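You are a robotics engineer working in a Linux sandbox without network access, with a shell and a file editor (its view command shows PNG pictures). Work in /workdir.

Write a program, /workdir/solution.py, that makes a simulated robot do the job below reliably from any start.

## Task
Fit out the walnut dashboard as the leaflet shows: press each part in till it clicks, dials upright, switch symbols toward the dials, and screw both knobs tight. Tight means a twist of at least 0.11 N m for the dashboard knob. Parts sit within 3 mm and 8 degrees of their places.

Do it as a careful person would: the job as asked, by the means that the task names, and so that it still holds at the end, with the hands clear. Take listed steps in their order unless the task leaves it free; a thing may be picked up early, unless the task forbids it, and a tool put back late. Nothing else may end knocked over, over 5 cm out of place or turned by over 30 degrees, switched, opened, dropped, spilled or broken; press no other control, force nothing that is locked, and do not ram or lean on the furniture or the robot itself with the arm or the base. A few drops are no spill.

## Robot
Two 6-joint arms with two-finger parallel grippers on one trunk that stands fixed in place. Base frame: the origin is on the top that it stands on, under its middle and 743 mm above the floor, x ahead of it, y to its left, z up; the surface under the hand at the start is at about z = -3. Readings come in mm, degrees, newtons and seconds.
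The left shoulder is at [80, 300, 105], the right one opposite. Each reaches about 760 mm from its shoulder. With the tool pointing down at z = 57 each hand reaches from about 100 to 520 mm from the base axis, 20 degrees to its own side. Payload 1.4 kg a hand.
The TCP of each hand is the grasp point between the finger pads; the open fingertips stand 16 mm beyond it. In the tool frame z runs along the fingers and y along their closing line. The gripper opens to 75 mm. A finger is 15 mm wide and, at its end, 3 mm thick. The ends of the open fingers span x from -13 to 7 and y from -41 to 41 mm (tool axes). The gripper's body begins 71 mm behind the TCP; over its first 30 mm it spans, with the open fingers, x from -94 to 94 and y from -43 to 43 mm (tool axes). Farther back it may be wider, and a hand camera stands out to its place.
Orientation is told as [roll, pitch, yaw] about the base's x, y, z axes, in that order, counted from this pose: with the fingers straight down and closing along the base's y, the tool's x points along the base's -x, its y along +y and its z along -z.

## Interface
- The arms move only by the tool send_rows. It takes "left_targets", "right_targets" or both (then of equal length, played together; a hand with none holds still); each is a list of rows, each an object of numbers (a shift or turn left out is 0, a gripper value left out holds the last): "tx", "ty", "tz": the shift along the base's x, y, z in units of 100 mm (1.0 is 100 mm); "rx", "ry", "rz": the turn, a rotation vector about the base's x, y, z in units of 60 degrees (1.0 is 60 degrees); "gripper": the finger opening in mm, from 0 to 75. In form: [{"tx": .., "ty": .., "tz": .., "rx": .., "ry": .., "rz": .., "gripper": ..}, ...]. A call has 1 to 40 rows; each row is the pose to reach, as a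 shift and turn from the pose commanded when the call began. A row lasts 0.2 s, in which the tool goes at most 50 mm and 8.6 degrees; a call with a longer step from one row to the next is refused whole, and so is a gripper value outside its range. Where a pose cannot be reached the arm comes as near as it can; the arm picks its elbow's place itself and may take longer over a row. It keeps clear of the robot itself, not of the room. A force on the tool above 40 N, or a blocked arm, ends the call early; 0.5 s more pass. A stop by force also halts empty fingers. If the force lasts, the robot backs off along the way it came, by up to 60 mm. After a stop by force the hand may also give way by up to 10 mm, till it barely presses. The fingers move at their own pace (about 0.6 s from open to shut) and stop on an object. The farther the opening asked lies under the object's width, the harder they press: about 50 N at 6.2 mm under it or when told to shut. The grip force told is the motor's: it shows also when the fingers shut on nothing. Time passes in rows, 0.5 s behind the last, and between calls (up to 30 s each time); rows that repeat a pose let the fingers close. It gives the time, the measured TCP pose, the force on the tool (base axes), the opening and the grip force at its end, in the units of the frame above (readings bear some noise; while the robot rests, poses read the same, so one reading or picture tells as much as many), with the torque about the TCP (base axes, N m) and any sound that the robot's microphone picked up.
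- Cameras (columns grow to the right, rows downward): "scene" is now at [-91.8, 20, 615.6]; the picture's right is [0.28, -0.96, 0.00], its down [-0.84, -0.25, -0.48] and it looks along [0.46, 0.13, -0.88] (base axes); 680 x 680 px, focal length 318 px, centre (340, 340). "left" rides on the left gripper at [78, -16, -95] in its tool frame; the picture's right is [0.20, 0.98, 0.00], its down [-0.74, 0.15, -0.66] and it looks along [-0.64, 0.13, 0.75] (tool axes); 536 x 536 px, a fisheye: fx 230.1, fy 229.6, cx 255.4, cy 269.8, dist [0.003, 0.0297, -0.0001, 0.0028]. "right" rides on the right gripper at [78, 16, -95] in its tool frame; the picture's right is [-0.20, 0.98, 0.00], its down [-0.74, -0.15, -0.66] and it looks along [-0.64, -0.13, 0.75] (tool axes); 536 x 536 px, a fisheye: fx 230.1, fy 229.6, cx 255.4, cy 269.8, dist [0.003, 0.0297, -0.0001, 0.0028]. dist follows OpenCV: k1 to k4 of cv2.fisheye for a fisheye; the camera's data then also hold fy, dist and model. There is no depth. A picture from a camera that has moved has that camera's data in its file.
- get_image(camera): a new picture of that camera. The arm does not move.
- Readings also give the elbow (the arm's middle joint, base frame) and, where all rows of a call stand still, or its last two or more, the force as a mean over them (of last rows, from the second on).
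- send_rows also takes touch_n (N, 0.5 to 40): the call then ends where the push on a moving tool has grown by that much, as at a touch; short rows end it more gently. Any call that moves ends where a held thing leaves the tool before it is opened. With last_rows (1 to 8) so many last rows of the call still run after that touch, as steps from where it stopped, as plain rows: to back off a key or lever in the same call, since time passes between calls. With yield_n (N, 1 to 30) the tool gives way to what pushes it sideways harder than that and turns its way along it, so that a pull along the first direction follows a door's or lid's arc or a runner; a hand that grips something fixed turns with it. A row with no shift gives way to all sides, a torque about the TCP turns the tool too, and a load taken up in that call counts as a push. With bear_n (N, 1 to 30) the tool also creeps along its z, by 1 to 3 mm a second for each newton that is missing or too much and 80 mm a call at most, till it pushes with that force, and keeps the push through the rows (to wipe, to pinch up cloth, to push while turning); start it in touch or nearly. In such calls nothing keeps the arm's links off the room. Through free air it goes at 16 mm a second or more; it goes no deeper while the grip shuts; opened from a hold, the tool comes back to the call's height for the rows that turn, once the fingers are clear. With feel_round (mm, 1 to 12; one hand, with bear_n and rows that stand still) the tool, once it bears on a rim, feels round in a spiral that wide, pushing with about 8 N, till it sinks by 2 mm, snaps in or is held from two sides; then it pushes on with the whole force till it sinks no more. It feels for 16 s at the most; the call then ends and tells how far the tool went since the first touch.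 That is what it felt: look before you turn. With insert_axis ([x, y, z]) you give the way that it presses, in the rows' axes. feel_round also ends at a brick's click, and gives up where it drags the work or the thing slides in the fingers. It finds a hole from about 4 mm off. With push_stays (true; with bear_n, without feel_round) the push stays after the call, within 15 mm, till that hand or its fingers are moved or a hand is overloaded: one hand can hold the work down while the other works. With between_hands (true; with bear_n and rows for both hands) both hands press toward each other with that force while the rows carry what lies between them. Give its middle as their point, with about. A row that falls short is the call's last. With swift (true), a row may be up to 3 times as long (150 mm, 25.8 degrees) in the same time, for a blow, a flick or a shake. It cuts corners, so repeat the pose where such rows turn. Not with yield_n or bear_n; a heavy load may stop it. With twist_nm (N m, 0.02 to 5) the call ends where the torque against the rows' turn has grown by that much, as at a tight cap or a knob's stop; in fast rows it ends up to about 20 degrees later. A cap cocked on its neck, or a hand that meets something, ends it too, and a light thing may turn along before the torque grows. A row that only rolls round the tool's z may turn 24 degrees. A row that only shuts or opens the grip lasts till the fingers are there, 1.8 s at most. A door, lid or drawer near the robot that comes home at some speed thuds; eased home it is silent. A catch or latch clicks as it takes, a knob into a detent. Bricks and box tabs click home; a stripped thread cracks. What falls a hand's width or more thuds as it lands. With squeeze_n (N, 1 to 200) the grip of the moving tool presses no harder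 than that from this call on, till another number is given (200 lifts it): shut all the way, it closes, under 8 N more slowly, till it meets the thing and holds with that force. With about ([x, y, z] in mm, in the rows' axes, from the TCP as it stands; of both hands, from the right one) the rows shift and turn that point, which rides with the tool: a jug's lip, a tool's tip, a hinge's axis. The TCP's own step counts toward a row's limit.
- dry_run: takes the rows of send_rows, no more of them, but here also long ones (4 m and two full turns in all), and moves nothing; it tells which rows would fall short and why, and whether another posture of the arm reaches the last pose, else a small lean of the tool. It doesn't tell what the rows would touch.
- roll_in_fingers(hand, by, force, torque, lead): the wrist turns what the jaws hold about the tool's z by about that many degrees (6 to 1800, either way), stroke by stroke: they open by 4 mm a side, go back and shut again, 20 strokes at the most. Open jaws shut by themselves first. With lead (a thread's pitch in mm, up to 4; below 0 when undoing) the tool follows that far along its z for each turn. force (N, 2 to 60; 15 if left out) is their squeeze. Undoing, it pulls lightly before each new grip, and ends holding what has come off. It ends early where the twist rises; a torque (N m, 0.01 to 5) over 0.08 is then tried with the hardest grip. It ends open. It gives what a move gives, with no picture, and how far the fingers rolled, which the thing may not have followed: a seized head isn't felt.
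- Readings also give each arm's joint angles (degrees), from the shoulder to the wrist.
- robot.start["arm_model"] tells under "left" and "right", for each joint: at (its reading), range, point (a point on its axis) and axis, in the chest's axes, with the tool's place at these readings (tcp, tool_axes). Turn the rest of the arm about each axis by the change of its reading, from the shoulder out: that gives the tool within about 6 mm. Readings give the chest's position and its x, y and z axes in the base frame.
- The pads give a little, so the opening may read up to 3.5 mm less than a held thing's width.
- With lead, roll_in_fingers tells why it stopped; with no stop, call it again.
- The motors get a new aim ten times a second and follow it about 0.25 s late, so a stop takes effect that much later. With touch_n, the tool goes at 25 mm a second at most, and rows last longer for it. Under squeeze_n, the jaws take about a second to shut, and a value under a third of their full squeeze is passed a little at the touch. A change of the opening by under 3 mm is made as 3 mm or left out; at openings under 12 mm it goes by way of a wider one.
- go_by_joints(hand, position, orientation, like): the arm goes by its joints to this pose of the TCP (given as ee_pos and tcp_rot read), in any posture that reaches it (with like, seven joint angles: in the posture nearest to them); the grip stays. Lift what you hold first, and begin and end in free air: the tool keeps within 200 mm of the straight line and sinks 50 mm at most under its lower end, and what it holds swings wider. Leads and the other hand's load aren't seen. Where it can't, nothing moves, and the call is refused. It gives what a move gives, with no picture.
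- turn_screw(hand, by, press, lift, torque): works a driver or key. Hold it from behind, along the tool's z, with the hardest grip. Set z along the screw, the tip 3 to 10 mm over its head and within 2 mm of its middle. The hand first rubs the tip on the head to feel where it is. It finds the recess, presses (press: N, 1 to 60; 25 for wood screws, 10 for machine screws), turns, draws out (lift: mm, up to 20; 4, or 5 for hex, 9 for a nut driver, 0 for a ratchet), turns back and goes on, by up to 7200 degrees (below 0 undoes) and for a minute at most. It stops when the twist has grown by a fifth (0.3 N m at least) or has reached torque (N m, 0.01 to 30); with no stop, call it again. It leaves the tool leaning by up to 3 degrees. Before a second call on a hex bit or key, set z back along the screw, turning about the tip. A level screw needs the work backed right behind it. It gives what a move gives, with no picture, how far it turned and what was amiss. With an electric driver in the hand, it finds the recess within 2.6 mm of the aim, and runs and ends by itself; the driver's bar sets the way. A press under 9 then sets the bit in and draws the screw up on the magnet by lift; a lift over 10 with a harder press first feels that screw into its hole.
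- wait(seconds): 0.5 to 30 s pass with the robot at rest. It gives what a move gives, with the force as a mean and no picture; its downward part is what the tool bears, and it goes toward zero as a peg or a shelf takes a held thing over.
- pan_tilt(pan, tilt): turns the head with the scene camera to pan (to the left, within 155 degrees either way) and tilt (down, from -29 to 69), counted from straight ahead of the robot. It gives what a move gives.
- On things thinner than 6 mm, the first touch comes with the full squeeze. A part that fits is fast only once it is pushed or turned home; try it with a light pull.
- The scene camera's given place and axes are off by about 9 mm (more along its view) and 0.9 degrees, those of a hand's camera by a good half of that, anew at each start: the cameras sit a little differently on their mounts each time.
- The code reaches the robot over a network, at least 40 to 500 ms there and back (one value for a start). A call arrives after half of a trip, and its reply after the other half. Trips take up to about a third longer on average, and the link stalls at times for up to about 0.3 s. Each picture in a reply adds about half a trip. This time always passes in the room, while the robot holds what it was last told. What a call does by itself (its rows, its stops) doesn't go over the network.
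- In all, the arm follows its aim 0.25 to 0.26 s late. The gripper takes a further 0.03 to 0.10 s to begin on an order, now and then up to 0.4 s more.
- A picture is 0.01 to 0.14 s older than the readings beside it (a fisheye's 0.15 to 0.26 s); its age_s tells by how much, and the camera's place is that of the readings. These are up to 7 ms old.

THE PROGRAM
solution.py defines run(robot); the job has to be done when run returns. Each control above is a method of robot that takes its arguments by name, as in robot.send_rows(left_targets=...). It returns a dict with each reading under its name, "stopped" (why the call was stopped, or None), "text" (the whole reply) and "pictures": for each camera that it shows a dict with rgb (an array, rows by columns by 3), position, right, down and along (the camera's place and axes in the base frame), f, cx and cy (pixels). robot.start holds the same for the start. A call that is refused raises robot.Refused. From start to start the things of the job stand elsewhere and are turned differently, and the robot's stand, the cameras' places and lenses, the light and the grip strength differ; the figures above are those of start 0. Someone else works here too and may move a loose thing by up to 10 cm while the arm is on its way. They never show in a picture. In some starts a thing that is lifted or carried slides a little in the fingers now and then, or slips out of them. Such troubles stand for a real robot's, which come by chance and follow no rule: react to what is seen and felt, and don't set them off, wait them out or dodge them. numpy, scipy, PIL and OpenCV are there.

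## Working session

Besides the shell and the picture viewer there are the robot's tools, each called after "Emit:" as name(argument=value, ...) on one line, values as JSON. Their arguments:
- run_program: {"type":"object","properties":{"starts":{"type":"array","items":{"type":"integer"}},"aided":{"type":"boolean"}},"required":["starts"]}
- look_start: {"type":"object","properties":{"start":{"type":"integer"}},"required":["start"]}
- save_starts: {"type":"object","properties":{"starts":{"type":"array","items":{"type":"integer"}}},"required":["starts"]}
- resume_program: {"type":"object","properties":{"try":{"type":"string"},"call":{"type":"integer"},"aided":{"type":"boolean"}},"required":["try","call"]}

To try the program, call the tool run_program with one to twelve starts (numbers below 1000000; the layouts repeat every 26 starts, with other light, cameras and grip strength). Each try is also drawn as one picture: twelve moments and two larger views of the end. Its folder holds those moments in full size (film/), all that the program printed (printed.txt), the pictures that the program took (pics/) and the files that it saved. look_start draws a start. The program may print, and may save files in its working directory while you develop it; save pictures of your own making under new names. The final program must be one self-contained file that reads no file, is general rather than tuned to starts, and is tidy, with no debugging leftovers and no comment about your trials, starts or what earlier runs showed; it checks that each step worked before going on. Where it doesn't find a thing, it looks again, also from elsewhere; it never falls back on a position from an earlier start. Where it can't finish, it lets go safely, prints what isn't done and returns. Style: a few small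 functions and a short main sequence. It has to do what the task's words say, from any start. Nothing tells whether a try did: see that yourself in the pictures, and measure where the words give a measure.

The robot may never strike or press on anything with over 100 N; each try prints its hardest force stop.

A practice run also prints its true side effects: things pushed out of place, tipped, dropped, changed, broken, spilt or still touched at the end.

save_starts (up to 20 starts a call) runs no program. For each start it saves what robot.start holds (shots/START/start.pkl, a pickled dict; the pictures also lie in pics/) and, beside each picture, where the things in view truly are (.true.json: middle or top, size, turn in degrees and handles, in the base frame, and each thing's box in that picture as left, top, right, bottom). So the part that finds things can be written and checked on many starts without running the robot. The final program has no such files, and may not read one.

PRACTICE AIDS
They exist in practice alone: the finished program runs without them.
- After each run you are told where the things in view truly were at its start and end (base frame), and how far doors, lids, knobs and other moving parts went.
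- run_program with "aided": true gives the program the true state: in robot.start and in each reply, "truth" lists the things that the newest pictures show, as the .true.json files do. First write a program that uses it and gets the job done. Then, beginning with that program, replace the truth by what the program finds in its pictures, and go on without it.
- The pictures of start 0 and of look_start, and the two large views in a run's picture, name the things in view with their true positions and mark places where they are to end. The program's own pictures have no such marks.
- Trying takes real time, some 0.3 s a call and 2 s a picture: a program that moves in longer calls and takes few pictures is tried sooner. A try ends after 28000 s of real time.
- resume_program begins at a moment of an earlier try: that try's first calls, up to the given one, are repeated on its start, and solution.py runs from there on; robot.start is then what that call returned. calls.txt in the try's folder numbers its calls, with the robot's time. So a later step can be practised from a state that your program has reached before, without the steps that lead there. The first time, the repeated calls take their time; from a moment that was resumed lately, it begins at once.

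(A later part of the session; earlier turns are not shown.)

View /workdir/v/a.png

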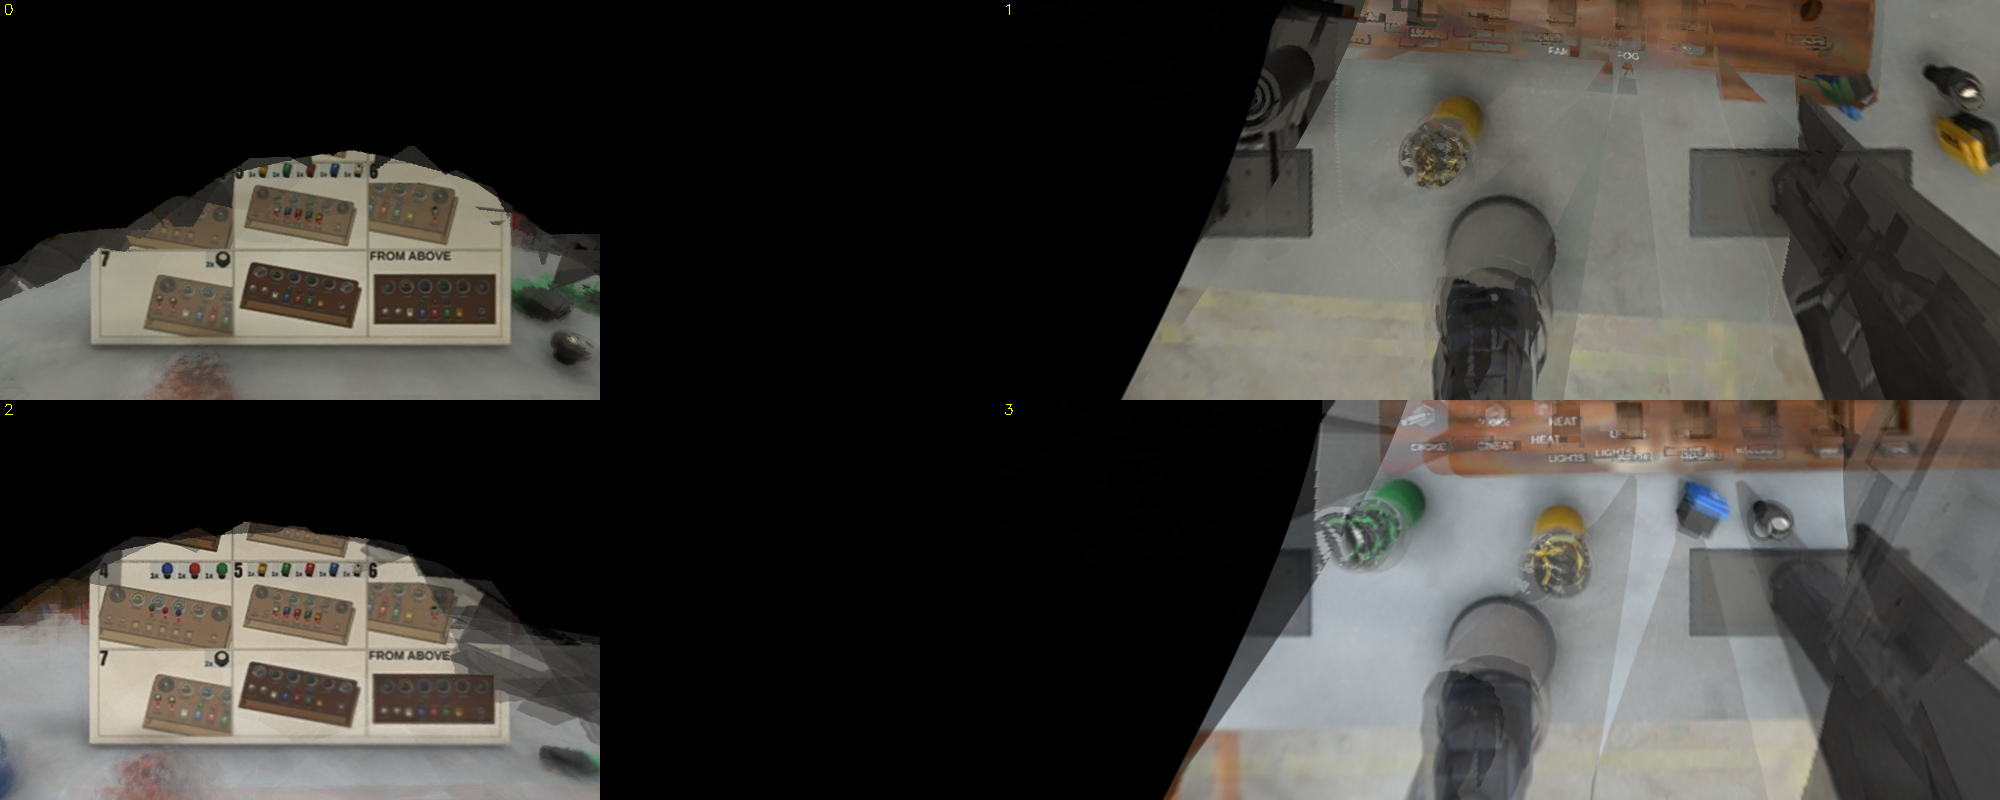

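```bash
cd /workdir && ls -la . dev dev/src runs && cat dev/src/10_geometry.py dev/src/20_shapes.py
```

```text
.:
total 40
drwxr-xr-x  8 agent agent 4096 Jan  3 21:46 .
drwxr-xr-x 22 root  root  4096 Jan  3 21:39 ..
drwxr-xr-x  3 agent agent 4096 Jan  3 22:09 dev
drwxr-xr-x  2 agent agent 4096 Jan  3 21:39 pics
drwxr-xr-x  8 agent agent 4096 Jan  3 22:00 runs
drwxr-xr-x 28 agent agent 4096 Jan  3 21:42 shots
-rw-r--r--  1 agent agent 6969 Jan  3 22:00 solution.py
drwxr-xr-x  3 agent agent 4096 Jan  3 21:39 start0
drwxr-xr-x  2 agent agent 4096 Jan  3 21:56 v

dev:
total 257264
drwxr-xr-x 3 agent agent     4096 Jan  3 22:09 .
drwxr-xr-x 8 agent agent     4096 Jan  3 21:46 ..
-rw-r--r-- 1 agent agent 86541919 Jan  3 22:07 L005_start11.pkl
-rw-r--r-- 1 agent agent 86541564 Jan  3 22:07 L005_start5.pkl
-rw-r--r-- 1 agent agent 32967914 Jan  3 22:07 L006_start11.pkl
-rw-r--r-- 1 agent agent 46850498 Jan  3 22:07 L006_start5.pkl
-rw-r--r-- 1 agent agent     1144 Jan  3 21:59 arm0.py
-rw-r--r-- 1 agent agent     2307 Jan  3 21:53 ba1.py
-rw-r--r-- 1 agent agent     2468 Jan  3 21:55 ba2.py
-rw-r--r-- 1 agent agent     2986 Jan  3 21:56 ba3.py
-rw-r--r-- 1 agent agent     1445 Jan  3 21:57 ba4.py
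-rw-r--r-- 1 agent agent     2064 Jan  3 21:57 ba5.py
-rw-r--r-- 1 agent agent    55475 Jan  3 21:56 ba_005_start11.pkl
-rw-r--r-- 1 agent agent    54875 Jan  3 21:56 ba_005_start5.pkl
-rw-r--r-- 1 agent agent     3620 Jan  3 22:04 cal0.py
-rw-r--r-- 1 agent agent     1504 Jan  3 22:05 cal1.py
-rw-r--r-- 1 agent agent     2754 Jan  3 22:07 cal2.py
-rw-r--r-- 1 agent agent      999 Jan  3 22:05 calx.pkl
-rw-r--r-- 1 agent agent     2708 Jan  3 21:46 exp1.py
-rw-r--r-- 1 agent agent     3334 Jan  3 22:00 exp2.py
-rw-r--r-- 1 agent agent     2491 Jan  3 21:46 kin0.py
-rw-r--r-- 1 agent agent   213558 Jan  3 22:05 lab.pkl
-rw-r--r-- 1 agent agent     1056 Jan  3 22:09 leaf.py
-rw-r--r-- 1 agent agent     1624 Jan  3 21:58 o1
-rw-r--r-- 1 agent agent     1632 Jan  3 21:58 o2
-rw-r--r-- 1 agent agent     1585 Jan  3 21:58 pm.py
drwxr-xr-x 2 agent agent     4096 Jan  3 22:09 src
-rw-r--r-- 1 agent agent      898 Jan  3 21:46 t0.py
-rw-r--r-- 1 agent agent     1276 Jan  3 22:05 t1.py
-rw-r--r-- 1 agent agent     1553 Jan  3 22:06 t2.py
-rw-r--r-- 1 agent agent     1024 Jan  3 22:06 t3.py
-rw-r--r-- 1 agent agent  4994813 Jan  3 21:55 tr_005_start11.pkl
-rw-r--r-- 1 agent agent  5060805 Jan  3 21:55 tr_005_start5.pkl
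-rw-r--r-- 1 agent agent    25823 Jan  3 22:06 truecam.pkl
-rw-r--r-- 1 agent agent     1422 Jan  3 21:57 u.py

dev/src:
total 44
drwxr-xr-x 2 agent agent 4096 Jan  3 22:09 .
drwxr-xr-x 3 agent agent 4096 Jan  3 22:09 ..
-rw-r--r-- 1 agent agent 3267 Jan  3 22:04 10_geometry.py
-rw-r--r-- 1 agent agent 3841 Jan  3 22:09 20_shapes.py
-rw-r--r-- 1 agent agent 7881 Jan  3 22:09 30_arm.py
-rw-r--r-- 1 agent agent 6278 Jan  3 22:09 40_view.py
-rw-r--r-- 1 agent agent 9381 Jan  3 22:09 60_cell.py

runs:
total 32
drwxr-xr-x 8 agent agent 4096 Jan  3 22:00 .
drwxr-xr-x 8 agent agent 4096 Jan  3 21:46 ..
drwxr-xr-x 3 agent agent 4096 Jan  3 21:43 003_start5
drwxr-xr-x 4 agent agent 4096 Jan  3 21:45 004_start5
drwxr-xr-x 4 agent agent 4096 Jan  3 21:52 005_start11
drwxr-xr-x 4 agent agent 4096 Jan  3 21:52 005_start5
drwxr-xr-x 4 agent agent 4096 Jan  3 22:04 006_start11
drwxr-xr-x 4 agent agent 4096 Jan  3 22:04 006_start5
"""Fit out the walnut dashboard: dials, vents, lamps, switches, lighter, knobs.

Lengths are in mm and angles in radians; a pose is a 4 x 4 matrix in the base frame.
"""
import itertools

import cv2
import numpy as np
from scipy import ndimage, optimize
from scipy.spatial.transform import Rotation

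DEG = np.pi / 180
X, Y, Z = range(3)
inv, norm = np.linalg.inv, np.linalg.norm


# ---------------------------------------------------------------- geometry

def shift(x=0.0, y=0.0, z=0.0):
    p = np.stack(np.broadcast_arrays(x, y, z), -1)
    pose = np.tile(np.eye(4), p.shape[:-1] + (1, 1))
    pose[..., :3, 3] = p
    return pose


def turn(axis, angle):
    i, j = (axis + 1) % 3, (axis + 2) % 3
    pose = np.tile(np.eye(4), np.shape(angle) + (1, 1))
    pose[..., i, i] = pose[..., j, j] = np.cos(angle)
    pose[..., j, i] = np.sin(angle)
    pose[..., i, j] = -np.sin(angle)
    return pose


def nudge(v):
    """The pose of a shift v[:3] and a rotation vector v[3:]."""
    pose = shift(*v[:3])
    pose[:3, :3] = cv2.Rodrigues(np.array(v[3:], float))[0]
    return pose


def carry(pose, points):
    """Points (n x 3, or a single one) moved by one pose or by each of many."""
    points = np.asarray(points, float)
    if points.ndim == 1:
        return pose[..., :3, :3] @ points + pose[..., :3, 3]
    return points @ np.swapaxes(pose[..., :3, :3], -1, -2) + pose[..., None, :3, 3]


def rotvec(a, b):
    """The turn from pose b to pose a, in base axes."""
    return Rotation.from_matrix(a[..., :3, :3] @ np.swapaxes(b[..., :3, :3], -1, -2)).as_rotvec()


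def grid(*axes):
    return np.array(list(itertools.product(*axes)), float)


def wrap(angle):
    return (angle + np.pi) % (2 * np.pi) - np.pi


# ---------------------------------------------------------------- the arm's chain

LOW = DEG * np.array([-148, -88, 2, -88, -88, -118])
HIGH = DEG * np.array([148, 118, 175, 88, 88, 118])
UPPER_ARM, FOREARM, WRIST, ELBOW_BEND = 264.0, 252.3, 74.0, 13.77 * DEG
TOOL = np.array([44.0, 0.0, 166.3])


def chain(base, q):
    """The frames of the six links and of the tool at joint angles q."""
    q = np.moveaxis(q, -1, 0)
    steps = [base @ turn(Z, q[0]), shift(20) @ turn(Y, q[1]),
             shift(z=UPPER_ARM) @ turn(Y, q[2] - ELBOW_BEND),
             shift(z=FOREARM) @ turn(Y, q[3] + ELBOW_BEND),
             shift(z=WRIST) @ turn(X, q[4]), turn(Z, q[5]), shift(*TOOL)]
    return list(itertools.accumulate(steps, np.matmul))


def solve(base, pose):
    """The joint angles for a tool pose; NaN where it is too far away."""
    x, y, z = np.moveaxis(carry(pose, -TOOL) - base[:3, 3], -1, 0)
    heading = np.arctan2(y, x)
    m = turn(Z, -heading) @ pose
    pitch = np.arctan2(m[..., 0, 2], m[..., 2, 2]) % (2 * np.pi)
    r, h = np.hypot(x, y) - 20 - WRIST * np.sin(pitch), z - WRIST * np.cos(pitch)
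    c = (r * r + h * h - UPPER_ARM ** 2 - FOREARM ** 2) / (2 * UPPER_ARM * FOREARM)
    bend = np.arccos(np.where(abs(c) < 1, c, np.nan))
    lift = np.arctan2(r, h) - np.arctan2(FOREARM * np.sin(bend), UPPER_ARM + FOREARM * c)
    elbow = bend + ELBOW_BEND
    return np.stack([heading, lift, elbow, pitch - lift - elbow, -np.arcsin(np.clip(m[..., 1, 2], -1, 1)),
                     np.arctan2(m[..., 1, 0], m[..., 1, 1])], -1)


# ---------------------------------------------------------------- the gripper

DOWN = turn(Y, np.pi)
OPEN = 75.0
# A finger's cross-sections in the tool frame: z, x of its back edge, thickness.
FINGER = np.array([(16, -2, 2), (0, -14, 5.5), (-20, -32, 10.5), (-38, -58, 17), (-58, -90, 24)])
FINGER_FRONT = 7.5
# Balls that fill a finger (x, y from its pad, z, radius) and the rest of the hand (x, y, z, radius).
FINGER_BALLS = np.array([(5.5, 1.5, 14, 2), (-1, 1.5, 14, 2), (4.5, 2.5, 6, 3), (-7, 2.5, 5, 3), (3, 4, -5, 4.5),
                         (-15, 4, -7, 4.5), (1, 6, -20, 7), (-28, 6, -22, 6), (-2, 9, -38, 10), (-46, 8, -39, 9),
                         (-4, 13, -57, 14), (-34, 13, -57, 14), (-64, 12, -54, 12), (-82, 7, -59, 10),
                         (-82, 18, -59, 10)])
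HAND_BALLS = np.array([(x, y, -77, 14) for x in (-84, -44, -4) for y in (-31, 0, 31)]
                      + [(-44, 0, z, 32) for z in (-105, -140, -175)]
                      + [(-82, 0, -98, 18), (10, 5, -122, 10), (45, 10, -119, 10)])


def hand_balls(width, side):
    """Balls (x, y, z, radius) that fill the hand and its camera, in the tool frame."""
    finger = FINGER_BALLS + [0, width / 2, 0, 0]
    return np.vstack([finger, finger * [1, -1, 1, 1], HAND_BALLS * [1, -side, 1, 1], [(89, -19 * side, -108, 25)]])


def finger_outline(sign, width, sections=len(FINGER)):
    """A finger's rim as the hand's camera sees it: up the outer edge, back along the pad."""
    z, back, thickness = FINGER[:sections].T
    outer = np.c_[0 * z + FINGER_FRONT, sign * (width / 2 + thickness), z]
    inner = np.c_[back, 0 * z + sign * width / 2, z]
    return np.vstack([outer[::-1], [(FINGER_FRONT, sign * width / 2, z[0])], inner])


# ---------------------------------------------------------------- the dashboard

# The panel's frame: on its top, x to the right along the rows, y toward the dials.
PANEL_HALF, PANEL_HEIGHT = (235, 95), 72.0
LABELS = np.array([(x, 17, 0) for x in (-114, -38, 38, 114)] + [(x, -21, 0) for x in (-50, 0, 50)]
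                  + [(x, -78, 0) for x in (-100, -50, 0, 50, 100)] + [(x, -68, 0) for x in (-200, -148, 190)], float)
LABEL_SIZE = np.array([30, 7.5])
STUDS = [(-200, -44), (-148, -44)]
LEAFLET_HALF, LEAFLET_LENGTH, LEAFLET_LEAN = 210, 297, 30 * DEG


class Box:
    """An obstacle: a box about the origin of its pose, its upright edges rounded."""

    def __init__(self, pose, half, rounding=0.0):
        self.pose, self.half, self.rounding = pose, np.array(half, float), rounding

    def distance(self, points):
        p = abs(carry(inv(self.pose), points)) - self.half
        x, y, z = p[..., 0] + self.rounding, p[..., 1] + self.rounding, p[..., 2]
        side = np.hypot(np.maximum(x, 0), np.maximum(y, 0)) + np.minimum(np.maximum(x, y), 0) - self.rounding
        return np.hypot(np.maximum(side, 0), np.maximum(z, 0)) + np.minimum(np.maximum(side, z), 0)

    def blocks(self, eye, points):
        """Whether the box lies between the eye and each point."""
        a, b = carry(inv(self.pose), eye), carry(inv(self.pose), points)
        near, far = np.sort([(sign * self.half - a) / (b - a + 1e-9) for sign in (-1, 1)], 0)
        return np.maximum(near.max(-1), 0) < np.minimum(far.min(-1), 1)


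def clearance(centres, radii, boxes):
    """The least gap between any ball and any box, for each set of balls (up to 60 mm)."""
    gap = np.full(centres.shape[:-1], 60.0)
    for box in boxes:
        extent = abs(box.pose[:3, :3]) @ box.half + 60 + radii.max()
        near = ((abs(centres[..., 0] - box.pose[0, 3]) < extent[0]) & (abs(centres[..., 1] - box.pose[1, 3]) < extent[1])
                & (abs(centres[..., 2] - box.pose[2, 3]) < extent[2]))
        gap[near] = np.minimum(gap[near], box.distance(centres[near]) - np.broadcast_to(radii, gap.shape)[near])
    return gap.min(-1)
```

```bash
cd /workdir && cat dev/src/30_arm.py dev/src/40_view.py
```

```text
# ---------------------------------------------------------------- an arm

# The spread of what calibration finds: joint zeros, camera shift and turn, base shift and lean.
ERROR_SPREAD = np.r_[DEG * np.array([1, 0.7, 0.7, 2, 2, 2]), [6] * 3, [0.5 * DEG] * 3, [8, 8, 4], [1.2 * DEG] * 2]
SAG = DEG * np.array([0, 1.7, 0.3, 2.1, 2.6, 0]) / 1000  # per mm of the hand's lever
WRIST_PLAY, BASE_PLAY = DEG * np.array([0, 0, 0, 0.1, 0.14, 0]), 0.11 * DEG
FINGERTIP_WEIGHT = np.array([0.3, 0.1])


class Setback(Exception):
    """A step did not work; the part has to be looked for and tried again."""


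class Arm:
    def __init__(self, robot, name):
        self.robot, self.name = robot, name
        model, picture = robot.start["arm_model"][name], robot.start["pictures"][name]
        self.base = shift(*model["point"][0][:2], round(robot.start["chest position"][2]) + model["point"][1][2])
        self.side = np.sign(self.base[1, 3])
        self.errors = np.zeros(len(ERROR_SPREAD))
        self.load = np.zeros((0, 4))
        self.sounds, self.q = [], None
        self.note(robot.start)
        self.aim = self.read_pose
        self.lens = Lens(picture)
        self.mount = inv(self.read_pose) @ camera_pose(picture)
        self.rest = DEG * np.array([25 * self.side, -35, 110, 60, 0, 0])

    def note(self, reply):
        self.reply = reply
        self.read_pose = shift(*reply[self.name + "_ee_pos"]) @ DOWN
        self.read_pose[:3, :3] = Rotation.from_euler("xyz", reply[self.name + "_tcp_rot"], True).apply(DOWN[:3, :3]).T
        self.width = reply[self.name + "_width"]
        self.force = np.array(reply[self.name + "_wrist_force"])
        self.follow(self.read_pose)

    def follow(self, read_pose):
        """Take the joint angles from a reading; the first link trails its motor by the gear's play."""
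        q = solve(self.base, read_pose)
        if self.q is not None:
            q[0] = np.clip(self.q[0], q[0] - BASE_PLAY, q[0] + BASE_PLAY)
        if np.isfinite(q).all():
            self.q = q

    # The calibrated model.

    def sag(self, q):
        links = chain(self.base, q)
        weight = carry(links[5], [5, 0, 70])
        lever = np.stack([np.cross(weight - link[..., :3, 3], link[..., :3, axis])[..., 2]
                          for link, axis in zip(links, (Z, Y, Y, Y, X, Z))], -1)
        return SAG * lever + WRIST_PLAY * np.tanh(lever / 8)

    def true_base(self):
        return self.base @ nudge(np.r_[self.errors[12:], 0])

    def true_mount(self):
        return shift(*self.errors[6:9]) @ self.mount @ nudge(np.r_[0, 0, 0, self.errors[9:12]])

    def links(self, q):
        return chain(self.true_base(), q + self.errors[:6] + self.sag(q))

    def tool(self):
        return self.links(self.q)[-1]

    def joints(self, pose, spare=2 * DEG):
        """The angles to command for a true tool pose; NaN where the arm cannot take it."""
        q = solve(np.eye(4), inv(self.true_base()) @ pose) - self.errors[:6]
        q = q - self.sag(q)
        fits = ((q > LOW + spare) & (q < HIGH - spare)).all(-1) & (q[..., 2] > ELBOW_BEND + 10 * DEG + spare)
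        return np.where(fits[..., None], q, np.nan)

    def balls(self, q, width=None):
        """Centres and radii of balls that fill the hand, its load and the arm from the elbow on."""
        links = chain(self.true_base(), q + self.errors[:6])
        sets = [(links[6], np.vstack([hand_balls(self.width if width is None else width, self.side), self.load])),
                (links[3], np.array([(-70, 0, WRIST, 42), (0, 0, 0, 45), (-45, 0, 25, 35)])),
                (links[2], np.array([(-25, 0, z, 48) for z in (0, 65, 130, 190)]))]
        return np.concatenate([carry(link, b[:, :3]) for link, b in sets], -2), np.concatenate([b[:, 3] for _, b in sets])

    def self_gap(self, q):
        """The gap between the hand and the arm's own upper link."""
        links, hand = chain(self.base, q), hand_balls(OPEN, self.side)
        upper = Box(shift(z=UPPER_ARM / 2), (40, 45, UPPER_ARM / 2 + 30), 30)
        return (upper.distance(carry(inv(links[1]) @ links[6], hand[:, :3])) - hand[:, 3]).min(-1)

    # Moves.

    def call(self, control, **arguments):
        try:
            reply = getattr(self.robot, control)(**arguments)
        except self.robot.Refused as refusal:
            raise Setback(f"{control} was refused: {refusal}") from refusal
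        self.note(reply)
        self.sounds += [line for line in reply["text"].splitlines() if "click" in line]
        return reply

    def send(self, poses, gripper=None, **options):
        """Command poses as rows. False if the call ended early."""
        for first in range(0, len(poses), 40):
            batch = np.array(poses[first:first + 40])
            steps = np.c_[(batch - self.aim)[:, :3, 3] / 100, rotvec(batch, self.aim) / (60 * DEG)]
            rows = [dict(zip(("tx", "ty", "tz", "rx", "ry", "rz"), step)) for step in steps.tolist()]
            if gripper is not None:
                rows[0]["gripper"] = float(np.clip(gripper, 0, OPEN))
            reply = self.call("send_rows", **{self.name + "_targets": rows}, **options)
            if reply["stopped"] or "out of reach" in reply["text"]:
                self.aim = self.read_pose
                return False
            self.aim = batch[-1]
        return True

    def resync(self):
        """In free air, make the commanded pose known again."""
        self.aim = self.read_pose
        self.call("go_by_joints", hand=self.name, position=self.reply[self.name + "_ee_pos"],
                  orientation=self.reply[self.name + "_tcp_rot"])

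    def sweep(self, stations, gripper=None, pace=1.0):
        """Go through joint stations, easing in and out."""
        stations = np.vstack([self.q, *stations])
        q = np.concatenate([np.linspace(a, b, 200) for a, b in zip(stations, stations[1:])])
        poses = chain(self.base, q)[-1]
        effort = np.r_[0, np.cumsum(np.maximum(norm(np.diff(poses[:, :3, 3], axis=0), axis=1) / 42,
                                               norm(rotvec(poses[1:], poses[:-1]), axis=1) / (7.2 * DEG)))] / pace
        count = int(effort[-1]) + 3
        speed = np.minimum(np.minimum(np.arange(count) + 1, count - np.arange(count)), 3)
        marks = np.cumsum(speed) / speed.sum() * effort[-1]
        rows = chain(self.base, np.stack([np.interp(marks, effort, column) for column in q.T], -1))[-1]
        if not self.send(rows, gripper):
            raise Setback("the arm was stopped on its way")

    def line(self, pose, step=12.0, gripper=None, **options):
        """Move the true tool straight to a pose, as far as the arm can follow."""
        start = self.tool()
        move, spin = (pose - start)[:3, 3], start[:3, :3].T @ rotvec(pose, start)
        count = int(max(norm(move) / step, norm(spin) / (5 * DEG))) + 1
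        q = self.joints(np.array([shift(*move * t) @ start @ nudge(np.r_[0, 0, 0, spin * t])
                                  for t in np.arange(1, count + 1) / count]), 0)
        return self.send(chain(self.base, q[np.isfinite(q[:, 0])])[-1], gripper, **options)

    def settle(self, pose, point=(0, 0, 10), within=0.7, tries=6):
        """Work off the joints' friction till a point of the tool is where the pose puts it."""
        wanted = self.joints(pose, 0)
        for attempt in range(tries + 1):
            miss = carry(pose, point) - carry(self.tool(), point)
            if norm(miss) < within or attempt == tries or norm(miss) > 15:
                return norm(miss)
            aim = shift(*miss * 0.9) @ self.aim
            q = solve(self.base, self.aim) + 0.8 * (wanted - self.q)
            if attempt == 0 and np.isfinite(q).all():
                aim = chain(self.base, np.clip(q, LOW, HIGH))[-1]
            self.send([aim])

    def grip(self, opening, **options):
        self.send([self.aim], opening, **options)


# ---------------------------------------------------------------- pictures

def camera_pose(picture):
    pose = shift(*picture["position"])
    pose[:3, :3] = Rotation.from_matrix(np.c_[picture["right"], picture["down"], picture["along"]]).as_matrix()
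    return pose


def sample(image, pixels, how=cv2.INTER_LINEAR):
    """The image's values at an array of (column, row) places."""
    flat = np.asarray(pixels, np.float32).reshape(-1, 2)
    table = np.pad(flat, ((0, 1024 - len(flat) % 1024), (0, 0))).reshape(-1, 1024, 2)
    values = cv2.remap(image, table, None, how).reshape((-1,) + image.shape[2:])
    return values[:len(flat)].reshape(np.shape(pixels)[:-1] + image.shape[2:])


def plane(xs, ys):
    return np.stack(np.broadcast_arrays(xs[None], ys[:, None], 0.0), -1)


def peak(values):
    """The place (between samples) and the height of the maximum along the last axis."""
    i = np.argmax(values[..., 1:-1], -1) + 1
    a, b, c = (np.take_along_axis(values, i[..., None] + k, -1)[..., 0] for k in (-1, 0, 1))
    return i + np.clip(0.5 * (a - c) / np.minimum(a - 2 * b + c, -1e-9), -1, 1), b


class Lens:
    def __init__(self, picture):
        self.focal = np.array([picture["f"], picture["fy"]])
        self.centre = np.array([picture["cx"], picture["cy"]])
        self.bend = np.r_[picture["dist"][::-1], 1]

    def project(self, points):
        off = np.hypot(points[..., 0], points[..., 1]) + 1e-9
        angle = np.arctan2(off, points[..., 2])
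        scale = angle * np.polyval(self.bend, angle ** 2) / off
        return points[..., :2] * scale[..., None] * self.focal + self.centre


def open_field(arm, width, shape):
    """The pixels of a hand's camera that its own gripper leaves free."""
    def pixels(points):
        return arm.lens.project(carry(inv(arm.true_mount()), points)).round().astype(np.int32)

    free = cv2.circle(np.zeros(shape, np.uint8), arm.lens.centre.round().astype(int).tolist(), 268, 1, -1)
    for sign in (-1, 1):
        root = [(-90, sign * width / 2, -75), (FINGER_FRONT, sign * (width / 2 + 24), -75)]
        cv2.fillPoly(free, [pixels(np.vstack([finger_outline(sign, width), root]))], 0)
    free[pixels([(-90, 0, -62), (7, 0, -62)])[:, 1].min():] = 0
    return cv2.erode(free, np.ones((7, 7), np.uint8), borderValue=0)


class View:
    """A picture from a hand's camera, with the joint angles at which it was taken."""

    def __init__(self, arm, rgb):
        self.arm, self.rgb, self.q, self.width = arm, rgb, arm.q, arm.width
        self.place()

    def place(self):
        self.tool = self.arm.links(self.q)[-1]
        self.camera = self.tool @ self.arm.true_mount()
        self.field = open_field(self.arm, self.width, self.rgb.shape[:2])

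    def project(self, points):
        return self.arm.lens.project(carry(inv(self.camera), points))

    def shows(self, points, boxes=()):
        seen = sample(self.field, self.project(points), cv2.INTER_NEAREST) > 0
        for box in boxes:
            seen &= ~box.blocks(self.camera[:3, 3], points)
        return seen


# ---------------------------------------------------------------- calibration marks

def find_labels(view, panel, half):
    """Where the view shows grey name plates on the wood, in the panel's frame."""
    redness = view.rgb[..., 0].astype(np.float32) - view.rgb[..., 2]

    def look(image, points):
        return sample(image, view.project(carry(panel, points)), cv2.INTER_CUBIC)

    area = plane(np.arange(-half[0], half[0]), np.arange(-half[1], half[1]))
    plate = np.pad(np.zeros((7, 29), np.float32), ((3, 3), (6, 6)), constant_values=1)
    likeness = cv2.matchTemplate(look(redness, area), plate, cv2.TM_CCOEFF_NORMED)
    found = []
    for row, column in np.argwhere((likeness > 0.65) & (likeness == ndimage.maximum_filter(likeness, (11, 31)))):
        centre = area[row + 6, column + 20]
        patch = look(redness, centre + plane(np.arange(-80, 81) / 4, np.arange(-30, 31) / 4))
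        ends = []
        for profile in (patch[22:39].mean(0), patch[:, 36:125].mean(1)):
            slope, middle = ndimage.gaussian_filter1d(profile, 3, order=1), len(profile) // 2
            ends.append([peak(-slope[middle::-1]), peak(slope[middle:])])
        reach, contrast = np.moveaxis(ends, -1, 0)
        rim = centre + grid([-17.5, 0, 17.5], [-5.5, 5.5], [0])
        if ((abs(reach.sum(1) / 4 / LABEL_SIZE - 1) < [0.2, 0.35]).all() and contrast.min() > 0.6
                and look(view.rgb, rim).max() < 240 and look(redness, rim).min() > 12):
            found.append(centre + np.r_[(reach[:, 1] - reach[:, 0]) / 8, 0])
    return np.reshape(found, (-1, 3))


def name_labels(points):
    """For found plates, the index of each in LABELS (or -1), from their pattern alone."""
    seen, known = points @ [1, 1j, 0], LABELS @ [1, 1j, 0]
    i, j, k, m = np.indices((len(seen), len(seen), len(known), len(known))).reshape(4, -1)
    scale = (known[k] - known[m]) / (seen[i] - seen[j] + 1e-9)
    keep = (abs(scale - 1) < 0.3) & (k < m)
    if keep.any():
        misses = abs((scale[keep, None] * (seen - seen[i[keep], None]) + known[k[keep], None])[..., None] - known)
        best = misses[np.maximum(0, 1 - (misses.min(2) / 8) ** 2).sum(1).argmax()]
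        if (best.min(1) < 8).sum() >= 8:
            return np.where(best.min(1) < 8, best.argmin(1), -1)
    return np.full(len(seen), -1)


def find_fingertips(arm, views):
    """The open fingers' tips (tool frame) and their pixels; all else blurs in the mean picture."""
    grey = np.mean([view.rgb[..., 0] for view in views], 0).astype(np.float32)
    steps = np.arange(-20, 20.1, 0.25)
    offsets, tips, pixels = grid(steps, steps), [], []
    for sign in (-1, 1):
        rim = finger_outline(sign, OPEN, 3)
        corners = arm.lens.project(carry(inv(arm.true_mount()), rim))
        score = 0
        for a, b in zip(corners, corners[1:]):
            outward = sign * (b - a)[::-1] * [-1, 1] / norm(b - a)
            places = np.linspace(a, b, int(norm(b - a) / 2) + 3)[1:-1] + offsets[:, None]
            score += np.tanh((sample(grey, places + outward) - sample(grey, places - outward)) / 60).sum(1)
        tips.append(rim[3])
        pixels.append(corners[3] + offsets[np.argmax(score)])
    return np.array(tips), np.array(pixels)
```

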